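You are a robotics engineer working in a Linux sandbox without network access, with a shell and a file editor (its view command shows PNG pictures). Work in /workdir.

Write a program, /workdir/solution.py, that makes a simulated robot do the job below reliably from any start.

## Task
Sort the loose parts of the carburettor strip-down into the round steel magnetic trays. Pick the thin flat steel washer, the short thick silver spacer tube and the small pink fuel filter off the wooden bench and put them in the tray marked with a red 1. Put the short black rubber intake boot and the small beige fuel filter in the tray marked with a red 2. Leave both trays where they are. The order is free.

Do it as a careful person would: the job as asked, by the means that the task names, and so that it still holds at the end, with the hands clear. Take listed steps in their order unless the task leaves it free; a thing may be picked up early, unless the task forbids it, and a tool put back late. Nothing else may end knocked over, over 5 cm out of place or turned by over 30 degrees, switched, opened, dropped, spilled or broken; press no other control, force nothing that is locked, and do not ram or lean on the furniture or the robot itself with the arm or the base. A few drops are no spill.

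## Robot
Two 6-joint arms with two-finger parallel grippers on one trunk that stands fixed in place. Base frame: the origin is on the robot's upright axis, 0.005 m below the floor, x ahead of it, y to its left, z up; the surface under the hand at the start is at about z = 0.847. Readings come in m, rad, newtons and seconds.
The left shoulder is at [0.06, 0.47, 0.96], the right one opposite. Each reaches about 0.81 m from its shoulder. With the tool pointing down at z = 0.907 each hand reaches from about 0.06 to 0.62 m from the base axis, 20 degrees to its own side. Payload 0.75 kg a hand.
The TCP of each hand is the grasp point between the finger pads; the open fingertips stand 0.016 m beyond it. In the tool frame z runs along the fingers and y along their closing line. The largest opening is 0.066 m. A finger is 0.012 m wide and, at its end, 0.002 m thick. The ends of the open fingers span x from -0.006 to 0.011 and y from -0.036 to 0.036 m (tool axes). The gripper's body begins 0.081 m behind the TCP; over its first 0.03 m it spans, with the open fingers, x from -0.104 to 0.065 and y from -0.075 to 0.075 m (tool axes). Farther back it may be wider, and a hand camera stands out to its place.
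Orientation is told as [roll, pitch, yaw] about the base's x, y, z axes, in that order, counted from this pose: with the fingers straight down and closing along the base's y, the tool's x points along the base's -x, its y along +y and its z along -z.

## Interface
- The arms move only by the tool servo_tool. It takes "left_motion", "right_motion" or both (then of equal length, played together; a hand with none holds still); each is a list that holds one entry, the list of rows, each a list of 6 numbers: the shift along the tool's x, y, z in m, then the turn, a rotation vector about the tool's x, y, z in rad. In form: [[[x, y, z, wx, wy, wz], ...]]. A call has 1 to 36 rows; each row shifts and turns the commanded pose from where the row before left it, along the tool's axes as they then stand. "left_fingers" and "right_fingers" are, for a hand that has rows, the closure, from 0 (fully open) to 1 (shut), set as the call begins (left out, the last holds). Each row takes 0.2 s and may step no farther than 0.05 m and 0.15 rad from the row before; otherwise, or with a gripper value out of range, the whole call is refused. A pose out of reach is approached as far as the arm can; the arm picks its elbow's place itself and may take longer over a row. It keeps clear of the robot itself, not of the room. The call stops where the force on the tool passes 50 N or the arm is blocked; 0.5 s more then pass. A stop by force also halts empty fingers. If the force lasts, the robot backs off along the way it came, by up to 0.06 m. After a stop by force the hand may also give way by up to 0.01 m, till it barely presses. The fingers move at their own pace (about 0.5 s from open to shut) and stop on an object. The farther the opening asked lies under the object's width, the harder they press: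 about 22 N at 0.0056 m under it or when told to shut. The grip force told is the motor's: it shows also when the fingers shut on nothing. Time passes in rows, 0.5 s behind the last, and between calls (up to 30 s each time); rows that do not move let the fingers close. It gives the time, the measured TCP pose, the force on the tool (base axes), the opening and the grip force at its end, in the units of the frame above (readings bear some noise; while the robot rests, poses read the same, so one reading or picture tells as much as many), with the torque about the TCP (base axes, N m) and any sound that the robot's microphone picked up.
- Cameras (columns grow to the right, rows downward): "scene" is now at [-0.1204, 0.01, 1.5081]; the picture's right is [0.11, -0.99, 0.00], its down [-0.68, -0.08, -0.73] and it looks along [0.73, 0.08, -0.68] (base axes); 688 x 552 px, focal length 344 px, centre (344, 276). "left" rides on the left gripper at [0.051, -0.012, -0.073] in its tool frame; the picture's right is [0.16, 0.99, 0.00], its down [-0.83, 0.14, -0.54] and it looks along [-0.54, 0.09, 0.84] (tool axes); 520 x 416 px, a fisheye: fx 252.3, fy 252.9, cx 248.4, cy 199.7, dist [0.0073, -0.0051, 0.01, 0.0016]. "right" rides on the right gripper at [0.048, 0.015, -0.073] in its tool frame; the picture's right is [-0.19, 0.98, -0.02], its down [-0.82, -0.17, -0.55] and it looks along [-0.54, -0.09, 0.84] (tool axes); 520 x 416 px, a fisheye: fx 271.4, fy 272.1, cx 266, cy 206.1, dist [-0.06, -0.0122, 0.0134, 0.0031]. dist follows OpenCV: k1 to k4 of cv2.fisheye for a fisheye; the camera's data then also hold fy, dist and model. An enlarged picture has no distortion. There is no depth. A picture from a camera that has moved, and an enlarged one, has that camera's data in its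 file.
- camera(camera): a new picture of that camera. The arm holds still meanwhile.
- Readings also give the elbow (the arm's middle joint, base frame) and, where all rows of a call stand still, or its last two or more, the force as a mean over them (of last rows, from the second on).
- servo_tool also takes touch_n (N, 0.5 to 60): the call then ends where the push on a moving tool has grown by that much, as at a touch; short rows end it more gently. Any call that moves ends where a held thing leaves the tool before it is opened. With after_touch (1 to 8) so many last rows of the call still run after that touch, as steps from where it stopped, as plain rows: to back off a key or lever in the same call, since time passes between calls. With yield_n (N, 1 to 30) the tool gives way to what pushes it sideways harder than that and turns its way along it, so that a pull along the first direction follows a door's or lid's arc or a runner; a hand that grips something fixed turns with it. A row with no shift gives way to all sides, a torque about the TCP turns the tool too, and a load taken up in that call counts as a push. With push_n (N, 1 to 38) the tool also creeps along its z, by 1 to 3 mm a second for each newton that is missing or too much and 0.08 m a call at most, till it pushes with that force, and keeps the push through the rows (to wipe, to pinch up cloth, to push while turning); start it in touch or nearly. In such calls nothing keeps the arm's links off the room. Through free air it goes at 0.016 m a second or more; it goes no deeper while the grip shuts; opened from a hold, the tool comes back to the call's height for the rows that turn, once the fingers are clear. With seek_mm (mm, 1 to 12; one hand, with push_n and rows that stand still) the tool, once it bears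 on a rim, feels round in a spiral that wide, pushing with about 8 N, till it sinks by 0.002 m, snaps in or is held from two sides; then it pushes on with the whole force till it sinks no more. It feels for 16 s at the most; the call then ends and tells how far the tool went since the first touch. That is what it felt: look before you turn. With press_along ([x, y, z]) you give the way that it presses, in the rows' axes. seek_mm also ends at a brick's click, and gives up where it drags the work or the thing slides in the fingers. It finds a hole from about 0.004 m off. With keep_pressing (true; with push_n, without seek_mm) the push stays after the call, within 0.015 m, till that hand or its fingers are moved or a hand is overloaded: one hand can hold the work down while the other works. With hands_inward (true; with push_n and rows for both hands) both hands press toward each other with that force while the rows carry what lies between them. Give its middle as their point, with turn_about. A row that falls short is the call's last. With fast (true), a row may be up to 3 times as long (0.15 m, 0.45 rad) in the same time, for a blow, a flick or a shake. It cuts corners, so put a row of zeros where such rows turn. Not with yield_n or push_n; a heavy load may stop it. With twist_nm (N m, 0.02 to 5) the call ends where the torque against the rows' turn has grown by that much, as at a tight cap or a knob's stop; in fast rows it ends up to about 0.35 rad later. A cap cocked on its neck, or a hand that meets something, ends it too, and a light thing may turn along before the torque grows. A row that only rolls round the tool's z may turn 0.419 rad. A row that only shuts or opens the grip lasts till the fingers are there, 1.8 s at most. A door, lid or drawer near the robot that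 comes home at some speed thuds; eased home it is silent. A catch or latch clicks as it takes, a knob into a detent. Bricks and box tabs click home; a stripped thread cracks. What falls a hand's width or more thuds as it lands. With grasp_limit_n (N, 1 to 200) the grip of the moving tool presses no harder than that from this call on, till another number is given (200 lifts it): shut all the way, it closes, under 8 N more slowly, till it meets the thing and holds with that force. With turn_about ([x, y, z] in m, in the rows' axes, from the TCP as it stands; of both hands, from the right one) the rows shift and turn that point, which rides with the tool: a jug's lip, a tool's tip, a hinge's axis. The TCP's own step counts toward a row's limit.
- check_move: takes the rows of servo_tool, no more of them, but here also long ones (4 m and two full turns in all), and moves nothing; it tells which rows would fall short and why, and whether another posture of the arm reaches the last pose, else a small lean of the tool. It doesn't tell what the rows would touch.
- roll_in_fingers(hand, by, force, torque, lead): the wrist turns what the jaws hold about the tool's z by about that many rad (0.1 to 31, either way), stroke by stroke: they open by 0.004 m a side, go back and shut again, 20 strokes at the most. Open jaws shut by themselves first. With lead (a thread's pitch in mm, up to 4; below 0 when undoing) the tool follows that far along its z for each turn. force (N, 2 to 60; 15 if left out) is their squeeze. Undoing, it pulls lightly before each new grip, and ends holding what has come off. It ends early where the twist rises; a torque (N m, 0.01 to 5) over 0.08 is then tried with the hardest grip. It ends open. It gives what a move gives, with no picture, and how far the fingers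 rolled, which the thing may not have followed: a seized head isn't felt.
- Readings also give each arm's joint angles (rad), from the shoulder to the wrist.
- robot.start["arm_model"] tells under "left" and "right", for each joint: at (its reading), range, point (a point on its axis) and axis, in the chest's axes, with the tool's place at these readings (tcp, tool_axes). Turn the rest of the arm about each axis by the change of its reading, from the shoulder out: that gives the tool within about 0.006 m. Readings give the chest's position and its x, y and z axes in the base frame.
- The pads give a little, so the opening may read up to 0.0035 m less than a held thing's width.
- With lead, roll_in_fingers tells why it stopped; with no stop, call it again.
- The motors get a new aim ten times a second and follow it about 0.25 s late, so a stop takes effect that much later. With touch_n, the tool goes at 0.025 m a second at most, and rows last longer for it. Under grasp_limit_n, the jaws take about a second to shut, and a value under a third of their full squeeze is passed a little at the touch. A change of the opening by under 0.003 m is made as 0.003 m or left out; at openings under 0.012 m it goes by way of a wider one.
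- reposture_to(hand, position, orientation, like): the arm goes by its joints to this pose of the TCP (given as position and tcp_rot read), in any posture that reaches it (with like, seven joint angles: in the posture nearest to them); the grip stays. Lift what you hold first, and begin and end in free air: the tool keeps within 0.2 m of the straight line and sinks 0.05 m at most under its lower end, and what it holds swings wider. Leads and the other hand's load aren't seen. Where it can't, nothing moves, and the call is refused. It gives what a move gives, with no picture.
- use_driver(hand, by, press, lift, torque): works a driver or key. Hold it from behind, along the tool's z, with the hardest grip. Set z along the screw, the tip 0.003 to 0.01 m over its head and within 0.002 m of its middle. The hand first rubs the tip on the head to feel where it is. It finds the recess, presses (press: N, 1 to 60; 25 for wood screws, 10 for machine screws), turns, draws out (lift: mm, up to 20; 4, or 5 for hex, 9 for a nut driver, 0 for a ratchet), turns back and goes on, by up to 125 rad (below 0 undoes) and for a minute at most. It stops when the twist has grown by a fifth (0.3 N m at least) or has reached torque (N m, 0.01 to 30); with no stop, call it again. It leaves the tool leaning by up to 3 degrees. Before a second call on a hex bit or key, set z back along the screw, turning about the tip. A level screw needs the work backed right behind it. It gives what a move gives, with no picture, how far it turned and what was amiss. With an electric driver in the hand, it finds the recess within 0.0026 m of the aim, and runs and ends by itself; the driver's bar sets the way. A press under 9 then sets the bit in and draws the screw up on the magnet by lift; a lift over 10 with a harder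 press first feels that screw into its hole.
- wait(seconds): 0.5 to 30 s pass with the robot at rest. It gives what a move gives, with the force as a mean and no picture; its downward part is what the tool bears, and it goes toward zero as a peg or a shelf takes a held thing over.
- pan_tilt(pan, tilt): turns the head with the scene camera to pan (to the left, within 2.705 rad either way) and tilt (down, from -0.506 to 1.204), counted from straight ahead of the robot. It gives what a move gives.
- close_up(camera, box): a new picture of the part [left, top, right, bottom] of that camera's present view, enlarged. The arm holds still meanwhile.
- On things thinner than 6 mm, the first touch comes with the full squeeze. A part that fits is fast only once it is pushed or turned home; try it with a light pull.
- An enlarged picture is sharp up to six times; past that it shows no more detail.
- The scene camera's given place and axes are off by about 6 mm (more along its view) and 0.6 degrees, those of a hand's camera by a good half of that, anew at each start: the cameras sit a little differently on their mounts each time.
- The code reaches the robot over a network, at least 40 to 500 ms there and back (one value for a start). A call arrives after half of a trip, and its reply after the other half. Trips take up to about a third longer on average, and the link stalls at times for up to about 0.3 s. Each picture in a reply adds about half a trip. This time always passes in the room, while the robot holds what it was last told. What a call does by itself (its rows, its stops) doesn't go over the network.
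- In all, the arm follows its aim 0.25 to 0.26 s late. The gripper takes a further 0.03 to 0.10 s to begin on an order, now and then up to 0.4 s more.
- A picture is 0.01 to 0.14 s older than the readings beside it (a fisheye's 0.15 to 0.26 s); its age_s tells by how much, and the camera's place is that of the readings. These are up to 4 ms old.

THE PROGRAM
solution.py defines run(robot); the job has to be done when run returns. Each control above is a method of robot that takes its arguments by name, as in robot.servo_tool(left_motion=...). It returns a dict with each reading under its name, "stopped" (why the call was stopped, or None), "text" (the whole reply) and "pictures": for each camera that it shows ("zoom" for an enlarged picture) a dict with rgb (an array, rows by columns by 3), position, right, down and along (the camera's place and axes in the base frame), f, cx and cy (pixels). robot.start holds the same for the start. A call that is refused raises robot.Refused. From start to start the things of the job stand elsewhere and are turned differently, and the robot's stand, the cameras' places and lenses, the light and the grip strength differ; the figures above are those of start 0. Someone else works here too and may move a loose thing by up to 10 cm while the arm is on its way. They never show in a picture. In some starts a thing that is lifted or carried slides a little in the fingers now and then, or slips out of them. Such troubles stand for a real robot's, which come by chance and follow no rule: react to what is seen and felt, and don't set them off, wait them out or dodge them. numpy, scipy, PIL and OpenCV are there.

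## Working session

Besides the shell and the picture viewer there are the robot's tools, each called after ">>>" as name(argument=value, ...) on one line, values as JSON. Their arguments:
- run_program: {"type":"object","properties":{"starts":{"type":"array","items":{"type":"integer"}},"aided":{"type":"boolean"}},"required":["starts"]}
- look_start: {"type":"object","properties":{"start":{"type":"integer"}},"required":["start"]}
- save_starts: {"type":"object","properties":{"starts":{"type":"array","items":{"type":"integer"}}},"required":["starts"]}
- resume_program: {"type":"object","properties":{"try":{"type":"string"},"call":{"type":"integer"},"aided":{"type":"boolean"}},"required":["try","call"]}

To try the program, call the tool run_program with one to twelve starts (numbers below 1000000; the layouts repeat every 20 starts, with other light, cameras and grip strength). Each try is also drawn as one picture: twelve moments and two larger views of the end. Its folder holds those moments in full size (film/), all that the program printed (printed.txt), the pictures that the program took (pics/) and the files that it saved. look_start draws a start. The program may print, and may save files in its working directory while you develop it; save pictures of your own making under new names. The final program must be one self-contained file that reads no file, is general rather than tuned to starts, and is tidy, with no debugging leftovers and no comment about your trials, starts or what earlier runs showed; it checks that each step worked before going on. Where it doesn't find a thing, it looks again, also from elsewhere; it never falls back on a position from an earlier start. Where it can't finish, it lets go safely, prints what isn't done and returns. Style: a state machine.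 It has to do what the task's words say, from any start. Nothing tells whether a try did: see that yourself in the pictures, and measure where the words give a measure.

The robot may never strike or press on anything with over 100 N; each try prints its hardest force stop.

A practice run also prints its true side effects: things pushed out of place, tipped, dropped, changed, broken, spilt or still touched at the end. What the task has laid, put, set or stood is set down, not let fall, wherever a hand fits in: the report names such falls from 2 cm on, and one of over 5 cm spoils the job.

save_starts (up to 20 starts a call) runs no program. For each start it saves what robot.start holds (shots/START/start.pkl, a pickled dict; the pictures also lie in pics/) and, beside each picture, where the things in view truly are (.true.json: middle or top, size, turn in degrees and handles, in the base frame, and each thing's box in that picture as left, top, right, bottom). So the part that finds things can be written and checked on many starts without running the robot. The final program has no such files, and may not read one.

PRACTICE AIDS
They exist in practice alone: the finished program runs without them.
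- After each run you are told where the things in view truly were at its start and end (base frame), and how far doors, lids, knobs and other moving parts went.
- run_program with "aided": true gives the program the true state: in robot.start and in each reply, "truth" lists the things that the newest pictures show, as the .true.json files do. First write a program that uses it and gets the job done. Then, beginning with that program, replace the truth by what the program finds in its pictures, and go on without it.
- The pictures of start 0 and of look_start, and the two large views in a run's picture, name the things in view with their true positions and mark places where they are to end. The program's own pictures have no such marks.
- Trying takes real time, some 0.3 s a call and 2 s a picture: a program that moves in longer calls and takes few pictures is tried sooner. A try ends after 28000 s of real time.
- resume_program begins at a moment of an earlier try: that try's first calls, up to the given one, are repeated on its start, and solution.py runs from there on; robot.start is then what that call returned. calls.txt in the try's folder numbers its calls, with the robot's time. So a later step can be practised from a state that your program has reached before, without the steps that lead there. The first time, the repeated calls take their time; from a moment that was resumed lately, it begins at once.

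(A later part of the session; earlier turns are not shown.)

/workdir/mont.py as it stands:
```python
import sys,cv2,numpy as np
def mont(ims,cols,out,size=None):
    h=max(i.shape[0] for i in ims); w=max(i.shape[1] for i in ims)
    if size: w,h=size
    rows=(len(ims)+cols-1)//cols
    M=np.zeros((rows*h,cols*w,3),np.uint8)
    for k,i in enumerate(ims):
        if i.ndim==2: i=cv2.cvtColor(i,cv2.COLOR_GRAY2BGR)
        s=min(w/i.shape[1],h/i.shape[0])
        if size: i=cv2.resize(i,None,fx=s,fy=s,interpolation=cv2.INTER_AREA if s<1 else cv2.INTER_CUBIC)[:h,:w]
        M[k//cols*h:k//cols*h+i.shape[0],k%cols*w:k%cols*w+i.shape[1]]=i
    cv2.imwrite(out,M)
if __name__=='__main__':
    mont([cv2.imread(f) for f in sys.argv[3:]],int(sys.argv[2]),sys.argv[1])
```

View /workdir/v/a.png

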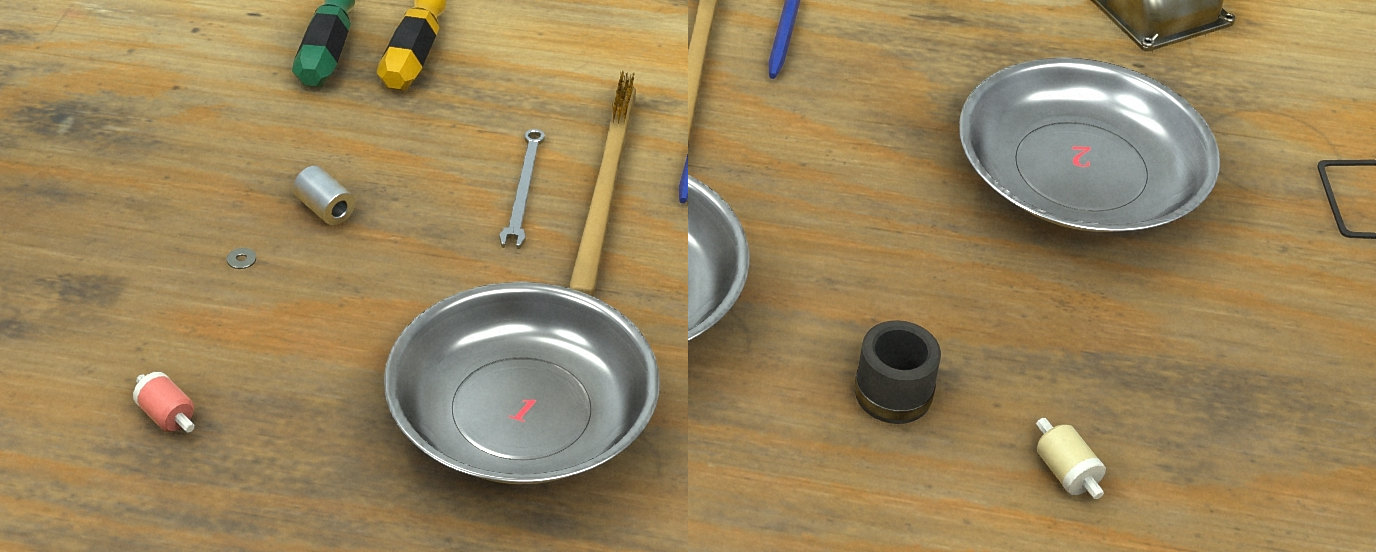

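View /workdir/v/b.png

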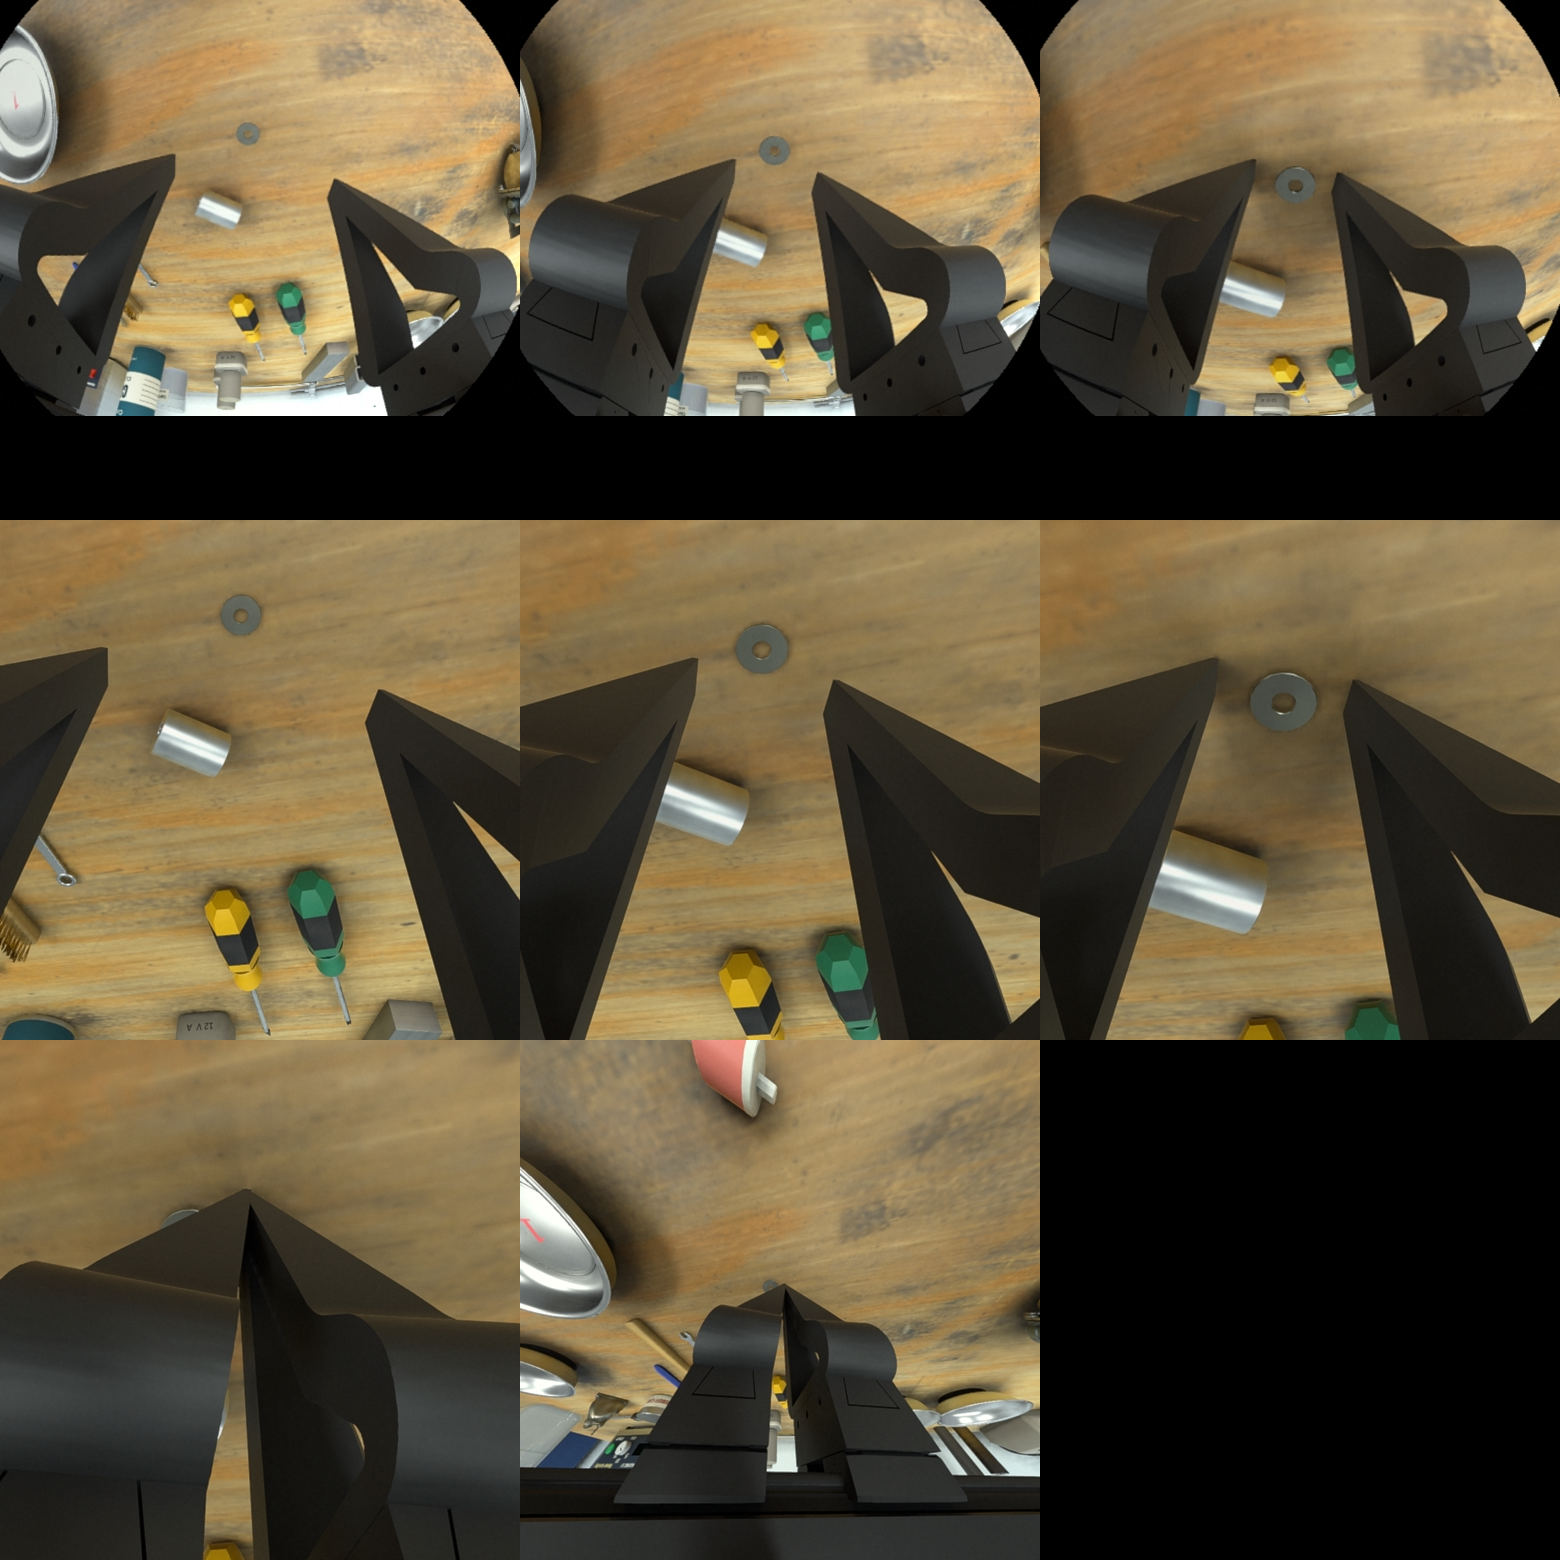

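```bash
cd /workdir && df -h . | tail -1 && cat > t1.py <<'E'
import pickle,cv2,numpy as np,time
from scipy.spatial.transform import Rotation as Rot
L=pickle.load(open('runs/002_start0/log.pkl','rb'))
Z=[r['pictures']['zoom'] for n,k,r in L if n=='close_up']
def KRC(p):
    K=np.array([[p['f'],0,p['cx']-.5],[0,p['f'],p['cy']-.5],[0,0,1]]); R=np.array([p['right'],p['down'],p['along']]); return K,R,np.array(p['position'])
def Hplane(K,R,C,h): return K@R@np.array([[1,0,-C[0]],[0,1,-C[1]],[0,0,h-C[2]]])
def ortho(p,H,c,half,res):
    n=int(2*half/res); A=np.array([[res,0,c[0]-half],[0,res,c[1]-half],[0,0,1]])
    return cv2.warpPerspective(p['rgb'],H@A,(n,n),flags=cv2.INTER_LINEAR|cv2.WARP_INVERSE_MAP),A
def hp(im):
    g=np.log(im.astype(np.float32).mean(2)+10); return cv2.GaussianBlur(g,(0,0),1.5)-cv2.GaussianBlur(g,(0,0),6)
h=.847
outs=[]
for p in Z[2:5]+Z[6:]:
    K,R,C=KRC(p); H=Hplane(K,R,C,h)
    for it in range(3):
        a,A=ortho(Z[0],Hplane(*KRC(Z[0]),h),(.58,.24),.15,.0006); b,_=ortho(p,H,(.58,.24),.15,.0006)
        ha,hb=hp(a),hp(b); P=[];Q=[]; S=30 if it==0 else 8; w=20
        for y in range(S+w,500-S-w,16):
            for x in range(S+w,500-S-w,16):
                if b[y-w:y+w,x-w:x+w,0].min()<70: continue
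                m=cv2.matchTemplate(ha[y-w-S:y+w+S,x-w-S:x+w+S],hb[y-w:y+w,x-w:x+w],cv2.TM_CCOEFF_NORMED)
                _,v,_,(i,j)=cv2.minMaxLoc(m)
                if v>.5 and 0<i<2*S and 0<j<2*S:
                    di=.5*(m[j,i-1]-m[j,i+1])/(m[j,i-1]-2*v+m[j,i+1]); dj=.5*(m[j-1,i]-m[j+1,i])/(m[j-1,i]-2*v+m[j+1,i])
                    P.append((x,y));Q.append((x+i+di-S,y+j+dj-S))
        G,inl=cv2.findHomography(np.float32(Q),np.float32(P),cv2.RANSAC,2.0 if it==0 else 1.0)
        H=H@A@G@np.linalg.inv(A)
        M=np.linalg.inv(K@R)@H; n=np.cross(M[:,0],M[:,1]); s=np.sqrt(np.linalg.norm(n)); n/=np.linalg.norm(n); M=M/s*np.sign(M[0,0])
        foot=np.linalg.solve(M,-n); d=1/foot[2]
        print(it,len(P),inl.sum(),'normal',np.degrees(n[:2]).round(2),'yaw',np.degrees([M[1,0],-M[0,1]]).round(2),np.linalg.norm(M[:,:2],axis=0).round(3),'dC',((np.r_[foot[:2]*d,h+d]-C)*1000).round(1))
    outs+= [np.clip(128+hb*2500,0,255).astype(np.uint8)]
from mont import mont
mont([np.clip(128+ha*2500,0,255).astype(np.uint8)]+outs[:1]+outs[-1:],3,'v/a.png')
E
python3 t1.py
```

```text
/dev/vda        252G  1.5G   80G   2% /
0 82 39 normal [ 0.67 -2.08] yaw [3.72 4.31] [0.997 1.003] dC [17.9 15.   0.6]
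1 175 154 normal [ 0.85 -1.17] yaw [3.57 3.99] [1. 1.] dC [16.7 12.5  2.2]
2 179 154 normal [ 0.94 -1.14] yaw [3.64 3.97] [1. 1.] dC [16.5 12.5  2. ]
0 10 4 normal [ 50.47 -18.96] yaw [21.89 18.77] [0.556 1.868] dC [  15.5   44.2 -121.4]Traceback (most recent call last):
  File "/workdir/t1.py", line 28, in <module>
    G,inl=cv2.findHomography(np.float32(Q),np.float32(P),cv2.RANSAC,2.0 if it==0 else 1.0)
          ~~~~~~~~~~~~~~~~~~^^^^^^^^^^^^^^^^^^^^^^^^^^^^^^^^^^^^^^^^^^^^^^^^^^^^^^^^^^^^^^
cv2.error: OpenCV(4.12.0) /io/opencv/modules/calib3d/src/fundam.cpp:383: error: (-5:Bad argument) The input arrays should be 2D or 3D point sets in function 'findHomography'
```

View /workdir/v/a.png

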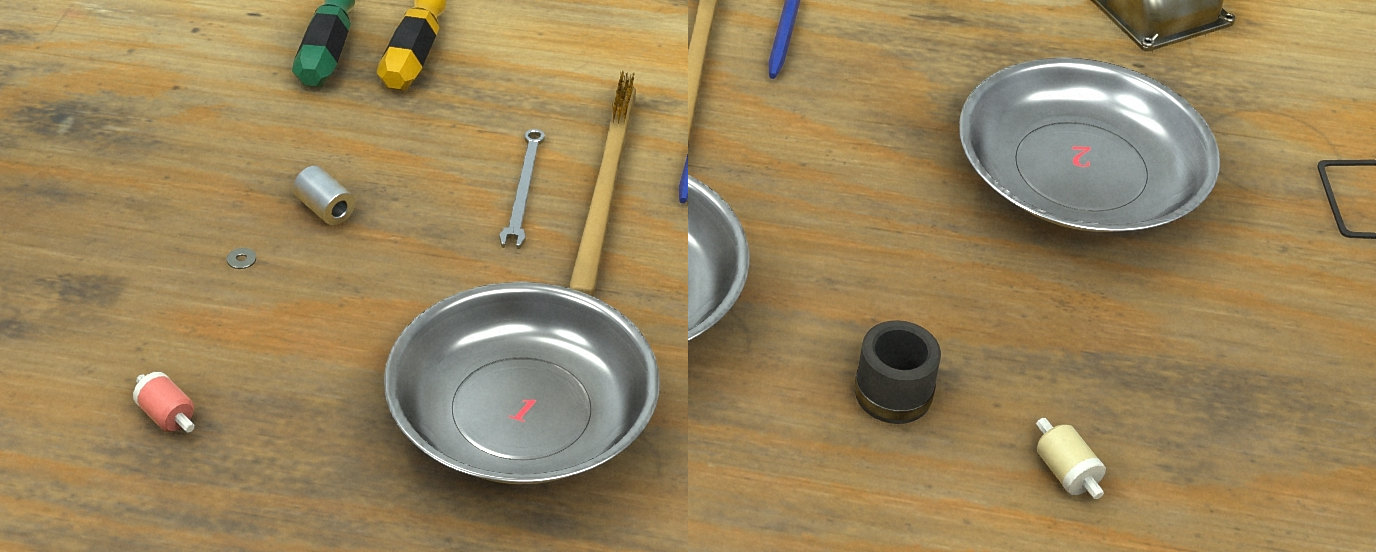

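```bash
cd /workdir && sed -i 's/S=30 if/S=50 if/' t1.py && python3 t1.py
```

```text
0 176 146 normal [ 1.03 -1.09] yaw [3.62 3.95] [1.001 0.999] dC [16.3 12.4  1.7]
1 179 155 normal [ 0.95 -1.16] yaw [3.61 3.98] [1.001 0.999] dC [16.5 12.5  2. ]
2 179 154 normal [ 0.93 -1.15] yaw [3.61 3.98] [1. 1.] dC [16.5 12.5  2. ]
0 54 36 normal [ 0.61 -1.32] yaw [3.53 4.06] [0.998 1.002] dC [17.6 13.   4.3]
1 55 41 normal [ 0.93 -1.03] yaw [3.53 3.82] [1. 1.] dC [17.3 12.4  3.4]
2 53 40 normal [ 0.98 -1.16] yaw [3.61 3.96] [1. 1.] dC [17.2 12.9  3.2]
0 46 18 normal [-0.3  -3.11] yaw [4.2  6.87] [0.974 1.028] dC [18.6 16.7  4.2]
1 29 24 normal [ 0.76 -1.45] yaw [3.36 4.11] [0.995 1.005] dC [18.4 12.1  1.8]
2 28 22 normal [ 0.04 -1.56] yaw [4.49 4.23] [0.985 1.015] dC [15.8 15.7  5. ]
0 234 216 normal [ 0.87 -1.39] yaw [3.44 3.87] [1. 1.] dC [17.4 12.6 -0.4]
1 278 265 normal [ 0.93 -1.33] yaw [3.58 3.86] [1. 1.] dC [17.3 12.4 -0.4]
2 277 264 normal [ 0.89 -1.3 ] yaw [3.59 3.86] [1. 1.] dC [17.3 12.3 -0.3]
```

```bash
cd /workdir && mkdir -p src && cat > src/10_base.py <<'E'
import cv2
import numpy as np
from scipy import ndimage
from scipy.optimize import least_squares
from scipy.spatial.transform import Rotation

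HANDS = ("left", "right")
UP = np.array([0.0, 0.0, 1.0])
FINGERS_DOWN = np.diag([-1.0, 1.0, -1.0])
MAX_OPENING = 0.066


def about_z(angle):
    return Rotation.from_euler("z", angle).as_matrix()


def turned_by(rotation_vector):
    return Rotation.from_rotvec(rotation_vector).as_matrix()


def rotation_vector(matrix):
    return Rotation.from_matrix(matrix).as_rotvec()


def heading(angle):
    return np.stack([np.cos(angle), np.sin(angle)], axis=-1)


class View:
    """A picture without distortion and the pose of the camera that took it."""

    def __init__(self, rgb, lens, axes, position, valid=None):
        self.rgb, self.lens, self.axes, self.position = rgb, lens, axes, position
        self.valid = np.ones(rgb.shape[:2], np.uint8) if valid is None else valid

    @classmethod
    def of(cls, picture):
        f = picture["f"]
        lens = np.array([[f, 0, picture["cx"] - 0.5], [0, f, picture["cy"] - 0.5], [0, 0, 1]])
        axes = Rotation.from_matrix([picture[k] for k in ("right", "down", "along")]).as_matrix()
        return cls(np.ascontiguousarray(picture["rgb"], np.uint8), lens, axes, np.array(picture["position"], float))

    def depth(self, points):
        return (np.asarray(points) - self.position) @ self.axes[2]

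    def project(self, points):
        seen = (np.asarray(points) - self.position) @ (self.lens @ self.axes).T
        return seen[..., :2] / np.maximum(seen[..., 2:], 1e-3)

    def rays(self, pixels):
        pixels = np.asarray(pixels, float)
        full = np.concatenate([pixels, np.ones_like(pixels[..., :1])], axis=-1)
        return full @ np.linalg.inv(self.lens @ self.axes).T

    def at_height(self, pixels, z):
        rays = self.rays(pixels)
        return self.position + rays * (z - self.position[2]) / np.minimum(rays[..., 2:], -1e-3)


class Arm:
    def __init__(self, name, start):
        self.name = name
        self.side = 1 if name == "left" else -1
        model = start["arm_model"][name]
        points = np.array(model["point"])
        self.shoulder = np.array(start["chest position"]) + points[1]
        self.upper = np.linalg.norm(points[3] - points[1])
        self.fore = np.linalg.norm(points[5] - points[3])
        self.hand_length = np.linalg.norm(np.array(model["tcp"]) - points[5])
        self.note(start)
        self.aim = (self.position, self.axes)

    def note(self, reply):
        self.position = np.array(reply[self.name + "_position"])
        self.axes = Rotation.from_euler("xyz", reply[self.name + "_tcp_rot"]).as_matrix() @ FINGERS_DOWN
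        self.width = reply[self.name + "_grip_width"]

    def to_polar(self, position, axes):
        wrist = position - self.hand_length * axes[:, 2] - self.shoulder
        azimuth = np.arctan2(wrist[1], wrist[0])
        local = about_z(-azimuth) @ axes @ FINGERS_DOWN
        lean = np.cross(UP, local[:, 2])
        lean *= np.arccos(np.clip(local[2, 2], -1, 1)) / max(np.linalg.norm(lean), 1e-9)
        twist = rotation_vector(turned_by(-lean) @ local)[2]
        return np.array([azimuth, np.hypot(*wrist[:2]), position[2], lean[0], lean[1], twist])

    def from_polar(self, polar):
        azimuth, radius, z, lean_x, lean_y, twist = polar
        axes = about_z(azimuth) @ turned_by([lean_x, lean_y, 0]) @ about_z(twist) @ FINGERS_DOWN
        xy = self.shoulder[:2] + radius * heading(azimuth) + self.hand_length * axes[:2, 2]
        return np.append(xy, z), axes

    def skeleton(self, position, axes):
        wrist = position - self.hand_length * axes[:, 2]
        span = wrist - self.shoulder
        length = np.linalg.norm(span)
        along = span / length
        across = UP - along * along[2]
        ahead = (length ** 2 + self.upper ** 2 - self.fore ** 2) / (2 * length)
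        elbow = self.shoulder + ahead * along + np.sqrt(max(self.upper ** 2 - ahead ** 2, 0)) * across / np.linalg.norm(across)
        return elbow, wrist

    def path(self, poses, step=0.03, turn=0.12):
        out, last = [], self.aim
        for pose in poses:
            a, b = self.to_polar(*last), self.to_polar(*pose)
            fine = [self.from_polar(a + (b - a) * t) for t in np.linspace(0, 1, 9)]
            count = max(max(np.linalg.norm(q[0] - p[0]) / step, np.linalg.norm(rotation_vector(p[1].T @ q[1])) / turn) for p, q in zip(fine, fine[1:]))
            count = max(1, int(np.ceil(8 * count)))
            out += [self.from_polar(a + (b - a) * (k + 1) / count) for k in range(count)]
            last = pose
        return out

    def rows(self, path):
        rows = []
        for position, axes in path:
            rows.append([*(self.aim[1].T @ (position - self.aim[0])), *rotation_vector(self.aim[1].T @ axes)])
            self.aim = (position, axes)
        return np.array(rows).tolist()
E
cat > exp1.py <<'E'
def run(robot):
    import pickle
    arms={h:Arm(h,robot.start) for h in HANDS}
    a=arms['left']
    def go(a,p,R,**k):
        rows=a.rows(a.path([(np.array(p,float),R)]))
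        for i in range(0,len(rows),36):
            r=robot.servo_tool(**{a.name+'_motion':[rows[i:i+36]]},**k)
        a.note(r); return r
    print(a.upper,a.fore,a.hand_length)
    go(arms['right'],[0.2,-0.7,1.15],about_z(-1)@FINGERS_DOWN)
    out=[]
    sc=View.of(robot.start['pictures']['scene'])
    for R in [turned_by([-np.pi/2*0.5,0,0])@about_z(-np.pi/2)@FINGERS_DOWN, turned_by([0,0.7,0])@about_z(-np.pi/2)@FINGERS_DOWN,turned_by([0,0.7,0])@FINGERS_DOWN]:
        r=go(a,[0.25,0.03,1.1],R)
        r=robot.wait(seconds=0.5); a.note(r)
        c=sc.project(a.position-0.07*a.axes[:,2])
        z=robot.close_up(camera='scene',box=[int(c[0]-125),int(c[1]-100),int(c[0]+125),int(c[1]+100)])['pictures']['zoom']
        out.append((a.position,a.axes,z))
    pickle.dump(out,open('grip.pkl','wb'))
    for d in [0.58,0.595,0.6,0.603,0.605,0.61]:
        t=0.7; z=1.0; wz=z+a.hand_length*np.cos(t)-a.shoulder[2]
        p,R=a.from_polar([-0.7,np.sqrt(d*d-wz*wz),z,0,-t,0])
        if d==0.58:
            go(a,p,R); robot.reposture_to(hand='left',position=p.tolist(),orientation=Rotation.from_matrix(R@FINGERS_DOWN).as_euler('xyz').tolist())
        keep=a.aim; print(robot.check_move(left_motion=[a.rows([(p,R)])])['text']); a.aim=keep
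        r=go(a,p,R)
        print(d,p.round(4),(a.position-p).round(4),rotation_vector(R.T@a.axes).round(3),r['left_joint angles'],r['left_force'],r['stopped'])
E
cat src/10_base.py exp1.py > solution.py
```

```text
(no output)
```

>>> run_program(starts=[0], aided=true)

```text
start 0: the program ran to its end; ended at 29 s after 24 calls; force stops 0; side effects: none; picture: runs/003_start0/film.png
truly, at the start (base frame, m): steel washer middle [0.568, 0.244, 0.848], turned -68.0 degrees; magnetic tray 1 top [0.464, 0.071, 0.858], turned -95.0 degrees; intake boot middle [0.418, -0.075, 0.865], turned -40.0 degrees; magnetic tray 2 top [0.582, -0.176, 0.858], turned 85.0 degrees; spacer middle [0.616, 0.205, 0.859], turned -134.0 degrees; fuel filter middle [0.445, 0.254, 0.858], turned 48.0 degrees; fuel filter middle [0.379, -0.154, 0.858], turned -150.0 degrees; magnetic tray middle [0.464, 0.071, 0.865], turned -95.0 degrees; magnetic tray middle [0.582, -0.176, 0.863], turned 85.0 degrees; jet spanner middle [0.649, 0.091, 0.849], turned -1.0 degrees; brass brush middle [0.652, 0.043, 0.859], turned -4.0 degrees
truly, at the end (base frame, m): steel washer middle [0.568, 0.244, 0.848], turned -68.0 degrees; magnetic tray 1 top [0.464, 0.071, 0.858], turned -95.0 degrees; intake boot middle [0.418, -0.075, 0.865], turned -40.0 degrees; magnetic tray 2 top [0.582, -0.176, 0.858], turned 85.0 degrees; spacer middle [0.616, 0.205, 0.859], turned -134.0 degrees; fuel filter middle [0.445, 0.254, 0.858], turned 48.0 degrees; fuel filter middle [0.379, -0.154, 0.858], turned -150.0 degrees; brass brush middle [0.652, 0.043, 0.859], turned -4.0 degrees; jet spanner middle [0.649, 0.091, 0.849], turned -1.0 degrees; grease brush middle [0.716, -0.012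, 0.852], turned -7.0 degrees; magnetic tray middle [0.464, 0.071, 0.865], turned -95.0 degrees; magnetic tray middle [0.582, -0.176, 0.863], turned 85.0 degrees; grease tin lid middle [0.772, -0.103, 0.876], turned -107.0 degrees; grease tin middle [0.772, -0.103, 0.863], turned -107.0 degrees; flat screwdriver middle [0.825, 0.174, 0.86], turned 174.0 degrees; spray button middle [0.885, -0.046, 1.036], slid to -0.0 (shut 0.0, open 0.003)
truly, parts that move: spray button slides from 0 (shut) to 3 (open) mm: -0 at the start, -0 to -0 on the way, -0 at the end
0.3058760206358125 0.30002329909525355 0.19971714998967915
every row is in reach
0.58 [0.5768 0.0347 1.    ] [-0.0005  0.0025 -0.0108] [-0.001  0.021 -0.004] [0.698, 0.752, 0.0, 0.798, 0.0, 0.915, 0.002] [-22.4, 19.0, -6.5] None
every row is in reach
0.595 [0.5889 0.0245 1.    ] [-0.0008  0.0027 -0.0112] [-0.003  0.023 -0.003] [0.698, 0.859, 0.0, 0.602, 0.0, 1.005, 0.0] [-23.1, 19.9, -7.5] None
every row is in reach
0.6 [0.593  0.0211 1.    ] [ 0.0001  0.0017 -0.0117] [-0.001  0.023 -0.002] [0.698, 0.918, 0.0, 0.487, 0.0, 1.059, 0.0] [-22.3, 20.8, -6.9] None
every row is in reach
0.603 [0.5954 0.0191 1.    ] [-0.0005  0.0018 -0.0112] [-0.001  0.023 -0.002] [0.698, 0.958, 0.0, 0.408, 0.0, 1.098, 0.0] [-21.6, 18.9, -4.5] None
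every row is in reach
0.605 [0.597  0.0177 1.    ] [ 0.0001  0.0014 -0.0109] [-0.002  0.021 -0.002] [0.698, 1.004, 0.0, 0.318, -0.002, 1.141, 0.0] [-15.0, 13.8, -3.0] None
left hand would fall short: row 1 (row 1: the arm is stretched; short by 0.004 m and 0.0 rad; no clear posture reaches the last pose from here; it does with the tool turned by [-0.017, -0.471, 0.244] rad about the base axes)
0.61 [0.601  0.0143 1.    ] [-0.0024  0.0038 -0.0087] [-0.003  0.014 -0.002] [0.698, 1.035, 0.0, 0.255, -0.002, 1.168, 0.0] [-7.2, 8.0, 0.3] None
```

```bash
cd /workdir && cat > t2.py <<'E'
exec(open('src/10_base.py').read())
import pickle
from mont import mont
o=pickle.load(open('runs/003_start0/grip.pkl','rb'))
ims=[]
for (p,R,z),ax in zip(o[1:],[0,1]):
    v=View.of(z); res=0.0004
    u,w=np.meshgrid(np.arange(-.15,.15,res),np.arange(-.22,.05,res))
    P=p+u[...,None]*R[:,ax]+w[...,None]*R[:,2]
    px=v.project(P).astype(np.float32)
    im=cv2.remap(v.rgb,px[...,0],px[...,1],cv2.INTER_LINEAR)[:,:,::-1]
    im=(255*(im/255.)**.55).astype(np.uint8).copy()
    for k in range(-14,15,2):
        x=int((k/100+.15)/res); cv2.line(im,(x,0),(x,700),(0,255,255) if k==0 else (255,150,0),1); cv2.putText(im,str(k),(x,12),0,.4,(0,0,255))
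    for k in range(-22,5,2):
        y=int((k/100+.22)/res); cv2.line(im,(0,y),(750,y),(0,255,255) if k==0 else (255,150,0),1); cv2.putText(im,str(k),(0,y),0,.4,(0,0,255))
    print((R.T@(p-v.position)).round(3))
    ims.append(im)
mont(ims,2,'v/a.png')
E
python3 t2.py
```

```text
[0.042 0.532 0.123]
[-0.537  0.04   0.12 ]
```

View /workdir/v/a.png

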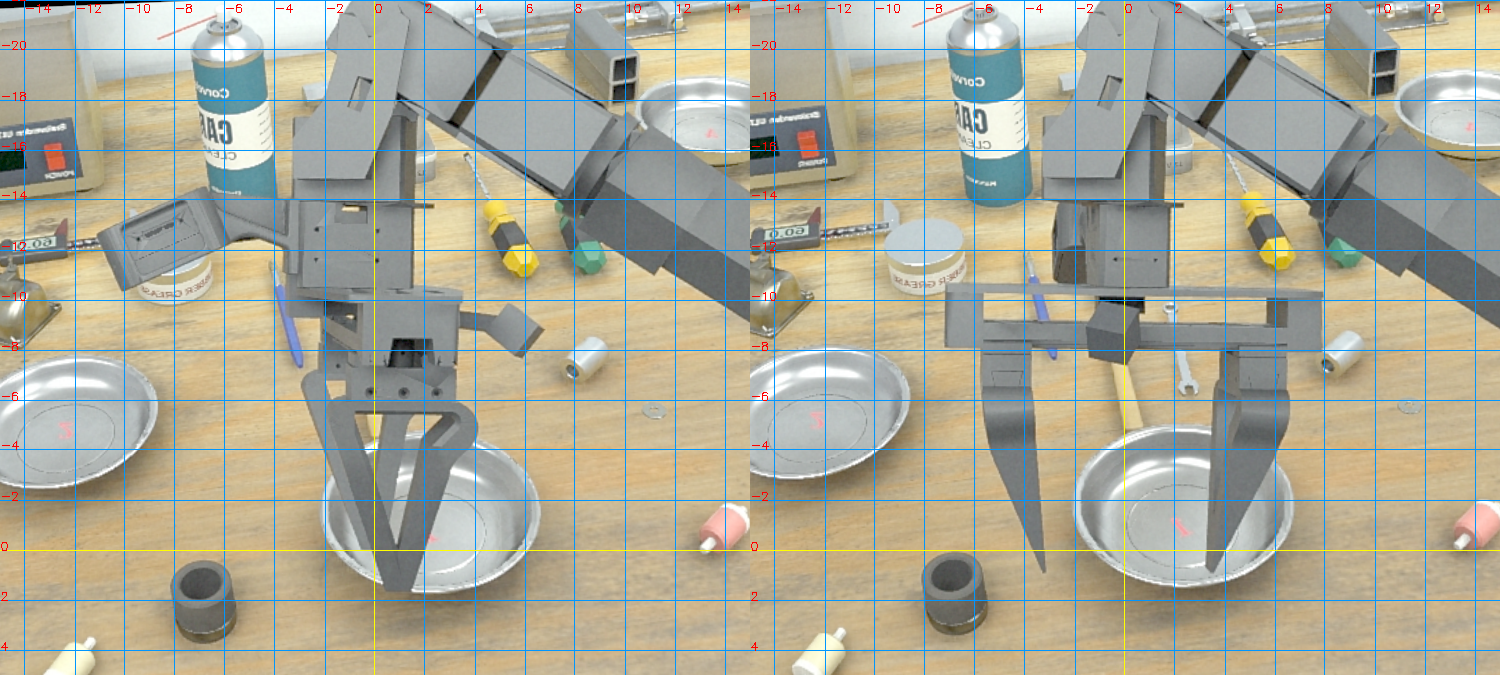

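```bash
cd /workdir && cat > t3.py <<'E'
exec(open('src/10_base.py').read())
import pickle
from mont import mont
ims=[]
for s in range(20):
    d=pickle.load(open(f'shots/{s}/start.pkl','rb'))
    o=f'{s} {d["pictures"]["scene"]["rgb"].shape[:2]} {d["pictures"]["scene"].get("model")}'
    for h in HANDS:
        a=Arm(h,d); p=d['pictures'][h]
        o+=f' | {(a.axes.T@(p["position"]-a.position)*1000).round().astype(int)} {(a.axes.T@p["along"]).round(2)} {(a.axes.T@p["right"]).round(2)[1]} {p["f"]:.0f} {p["rgb"].shape[:2]} {p.get("model","")[:2]}'
    print(o); ims.append(d['pictures']['left']['rgb'][:,:,::-1])
mont(ims,5,'v/a.png',(325,260))
E
python3 t3.py
```

```text
0 (552, 688) None | [ 49 -11 -73] [-0.54  0.09  0.84] 0.99 252 (416, 520) fi | [ 48  15 -73] [-0.54 -0.09  0.84] 0.98 271 (416, 520) fi
1 (552, 688) None | [ 49 -19 -72] [-0.54  0.2   0.81] 0.94 268 (416, 520) fi | [ 54  11 -69] [-0.6  -0.14  0.78] 0.98 279 (416, 520) fi
2 (552, 688) None | [ 52 -16 -69] [-0.55  0.2   0.81] 0.97 276 (416, 520) fi | [ 52  13 -68] [-0.59 -0.14  0.8 ] 0.97 281 (416, 520) fi
3 (552, 688) None | [ 46  -7 -68] [-0.57  0.19  0.8 ] 0.97 279 (416, 520) fi | [ 55  15 -74] [-0.57 -0.14  0.81] 0.96 290 (416, 520) fi
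4 (552, 688) None | [ 51 -11 -74] [-0.58  0.09  0.81] 0.97 275 (416, 520) fi | [ 49   9 -73] [-0.62 -0.11  0.78] 0.99 265 (416, 520) fi
5 (552, 688) None | [ 45 -11 -70] [-0.54  0.12  0.83] 0.97 286 (416, 520) fi | [ 46  16 -71] [-0.51 -0.16  0.84] 0.98 248 (416, 520) fi
6 (552, 688) None | [ 46  -8 -68] [-0.57  0.18  0.8 ] 0.97 262 (416, 520) fi | [ 48   9 -69] [-0.63 -0.11  0.77] 0.98 282 (416, 520) fi
7 (552, 688) None | [ 52 -15 -68] [-0.59  0.13  0.8 ] 0.95 287 (416, 520) fi | [ 51  17 -68] [-0.58 -0.14  0.8 ] 0.95 276 (416, 520) fi
8 (552, 688) None | [ 46 -18 -69] [-0.58  0.09  0.81] 0.95 276 (416, 520) fi | [ 56  17 -73] [-0.63 -0.14  0.77] 0.95 286 (416, 520) fi
9 (552, 688) None | [ 52  -8 -70] [-0.58  0.21  0.79] 0.96 263 (416, 520) fi | [ 51  12 -69] [-0.61 -0.19  0.77] 0.97 280 (416, 520) fi
10 (552, 688) None | [ 46 -17 -72] [-0.53  0.1   0.84] 0.98 289 (416, 520) fi | [ 46  18 -71] [-0.53 -0.09  0.84] 0.98 292 (416, 520) fi
11 (552, 688) None | [ 52  -8 -72] [-0.58  0.17  0.8 ] 0.95 276 (416, 520) fi | [ 53  10 -71] [-0.6  -0.11  0.79] 0.97 275 (416, 520) fi
12 (552, 688) None | [ 52  -8 -70] [-0.57  0.15  0.81] 0.95 258 (416, 520) fi | [ 53  13 -71] [-0.58 -0.13  0.81] 0.97 270 (416, 520) fi
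13 (552, 688) None | [ 51 -11 -72] [-0.52  0.11  0.85] 0.96 256 (416, 520) fi | [ 48   9 -71] [-0.59 -0.2   0.78] 0.95 272 (416, 520) fi
14 (552, 688) None | [ 54 -10 -69] [-0.63  0.14  0.76] 0.97 293 (416, 520) fi | [ 55  18 -73] [-0.64 -0.16  0.75] 0.95 268 (416, 520) fi
15 (552, 688) None | [ 46 -13 -68] [-0.53  0.2   0.82] 0.95 259 (416, 520) fi | [ 50  12 -73] [-0.56 -0.19  0.81] 0.97 275 (416, 520) fi
16 (552, 688) None | [ 47 -10 -68] [-0.62  0.16  0.76] 0.95 277 (416, 520) fi | [ 46  12 -70] [-0.61 -0.23  0.76] 0.96 251 (416, 520) fi
17 (552, 688) None | [ 54 -11 -73] [-0.51  0.18  0.84] 0.98 285 (416, 520) fi | [ 50   8 -72] [-0.62 -0.19  0.76] 0.97 269 (416, 520) fi
18 (552, 688) None | [ 46 -17 -73] [-0.53  0.14  0.84] 0.98 269 (416, 520) fi | [ 54  12 -69] [-0.62 -0.11  0.78] 0.97 265 (416, 520) fi
19 (552, 688) None | [ 47  -9 -73] [-0.56  0.16  0.81] 0.94 272 (416, 520) fi | [ 50  11 -72] [-0.59 -0.12  0.8 ] 0.98 257 (416, 520) fi
```

View /workdir/v/a.png

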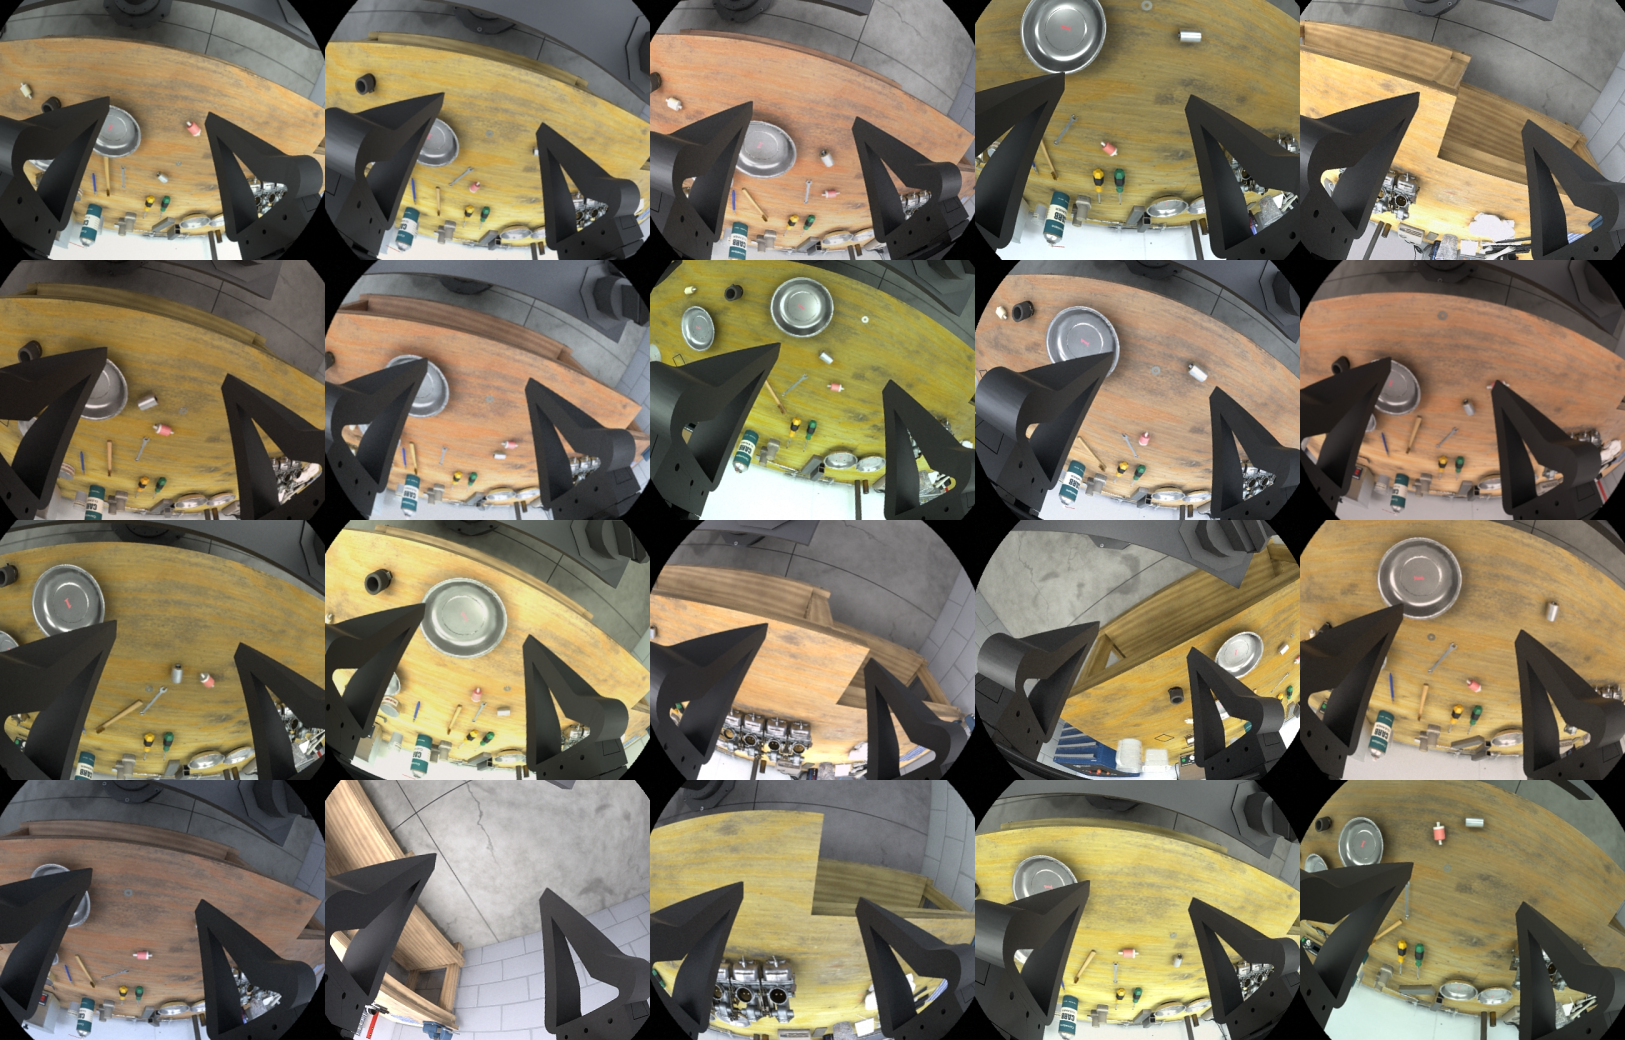

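```bash
cd /workdir && cat > exp2.py <<'E'
def hidden_by(arm, pose, eye, points):
    position, axes = pose
    elbow, wrist = arm.skeleton(position, axes)
    balls = [(arm.shoulder - 0.1 * UP, 0.11), (position - 0.11 * axes[:, 2], 0.125), (position - 0.02 * axes[:, 2], 0.075)]
    for a, b, r in ((arm.shoulder, elbow, 0.075), (elbow, wrist, 0.07)):
        balls += [(a + (b - a) * t, r) for t in np.linspace(0, 1, 8)]
    rays = points - eye
    rays = rays / np.linalg.norm(rays, axis=-1, keepdims=True)
    out = np.zeros(points.shape[:-1], bool)
    for c, r in balls:
        d = c - eye
        out |= rays @ d > np.sqrt(d @ d - r * r)
    return out

def run(robot):
    import pickle
    S=robot.start
    arms={h:Arm(h,S) for h in HANDS}
    D={'tiles':[],'hand':[]}
    def go(a,poses,**k):
        rows=a.rows(a.path(poses))
        for i in range(0,len(rows),36):
            r=robot.servo_tool(**{a.name+'_motion':[rows[i:i+36]]},**k)
            if r['stopped']: print('STOP',r['stopped'])
        a.note(r); return r
    def shot(a,box,tag):
        c=S['pictures'][a.name]
        b=[max(0,int(c['cx']+box[0]*c['f'])),max(0,int(c['cy']+box[1]*c['f'])),min(520,int(c['cx']+box[2]*c['f'])),min(416,int(c['cy']+box[3]*c['f']))]
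        r=robot.close_up(camera=a.name,box=b)
        D['hand'].append(dict(tag=tag,hand=a.name,pic=r['pictures']['zoom'],position=a.position,axes=a.axes,width=a.width,aim=a.aim,truth=r['truth']))
    sc=View.of(S['pictures']['scene'])
    pan=S['head pan, tilt'][0]
    g=np.stack(np.meshgrid(np.arange(-.2,1,.02),np.arange(-1.3,1.3,.02),[0.9]),-1).reshape(-1,3)
    d=np.min([np.linalg.norm(g[:,:2]-a.shoulder[:2],axis=1) for a in arms.values()],0)
    rel=(g-sc.position)[:,:2]; ahead=rel@heading(pan); side=rel@heading(pan+np.pi/2)
    keep=(d<.8)&(d>.15)&(ahead>.33)&(ahead<1.15)&(abs(side)<.62)
    g=g[keep]; w=np.exp(-.5*(side[keep]/.35)**2)
    top=max(1.16,*[a.position[2] for a in arms.values()])
    for a in arms.values():
        opts=[a.from_polar([a.side*az,0.28,top,0,0,0]) for az in np.arange(0,2.3,.2)]
        cost=[w@hidden_by(a,o,sc.position,g)/w.sum()+.001*k for k,o in enumerate(opts)]
        print(a.name,np.round(cost,3))
        go(a,[(np.append(a.aim[0][:2],top),a.aim[1]),opts[int(np.argmin(cost))]])
    D['park']={h:(a.position,a.axes) for h,a in arms.items()}
    r=robot.camera(camera='scene'); D['scene']=r['pictures']['scene']; T=D['truth']=r['truth']
    px=sc.project(g); px=px[(px>0).all(1)&(px<[688,552]).all(1)]
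    zoom=min(6,1500/sc.lens[0,0]); tw=int(688/zoom); th=int(round(tw*552/688))
    y0,y1=px[:,1].min(),px[:,1].max(); ny=int(np.ceil((y1-y0)/th-.15))
    for j in range(ny):
        y=int(np.clip((y0+y1)/2+(j-ny/2)*(th-1),0,552-th))
        xs=px[(px[:,1]>=y)&(px[:,1]<y+th),0]; nx=min(int(np.ceil(np.ptp(xs)/tw-.15)),688//tw)
        x0=np.clip((xs.min()+xs.max())/2-nx*(tw-1)/2,0,687-nx*(tw-1))
        for i in range(nx):
            x=int(x0+i*(tw-1))
            D['tiles'].append(robot.close_up(camera='scene',box=[x,y,x+tw,y+th])['pictures']['zoom'])
    print(len(D['tiles']),'tiles')
    tr=[t for t in T if t['name']=='magnetic tray 1'][0]['top']
    near=lambda p:min(arms.values(),key=lambda a:np.linalg.norm(a.shoulder[:2]-p[:2]))
    def over(a,p,z,tw=0):
        v=np.array(p[:2])-a.shoulder[:2]; az=np.arctan2(v[1],v[0]); r=np.linalg.norm(v)
        for t in np.arange(0,.85,.05):
            rr=np.sqrt(.598**2-(z+.2*np.cos(t)-.96)**2)
            if r-.2*np.sin(t)<rr: break
        return a.from_polar([az,min(rr,r-.2*np.sin(t)),z,0,-t,tw])
    a=near(np.array(tr)); v=np.array(tr[:2])-a.shoulder[:2]
    go(a,[a.from_polar([np.arctan2(v[1],v[0]),.4,top,0,0,0])]); shot(a,(-.85,-.68,.85,.28),'high')
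    parts=[t for t in T if t['name'] in('steel washer','spacer','fuel filter','intake boot')]
    parts.sort(key=lambda t:near(np.array(t['centre'])) is not a)
    last=a; cal=set()
    for t in parts:
        p=np.array(t['centre']); a=near(p); h=t['foot_top_z'][0]
        if a is not last: go(last,[D['park'][last.name]])
        last=a
        go(a,[over(a,p,h+.13),over(a,p,h+.085)],**{a.name+'_fingers':0}); shot(a,(-.85,-.68,.85,.28),t['name'])
        if a.name not in cal:
            cal.add(a.name); shot(a,(-.48,-.4,.48,.3),'tips')
            go(a,[a.aim,a.aim,a.aim],**{a.name+'_fingers':.55}); shot(a,(-.48,-.4,.48,.3),'tips')
        go(a,[over(a,p,h+.13)])
    D['start']={k:v for k,v in S.items() if k!='pictures'}
    pickle.dump(D,open('data.pkl','wb'))
E
cat src/10_base.py exp2.py > solution.py
```

```text
(no output)
```

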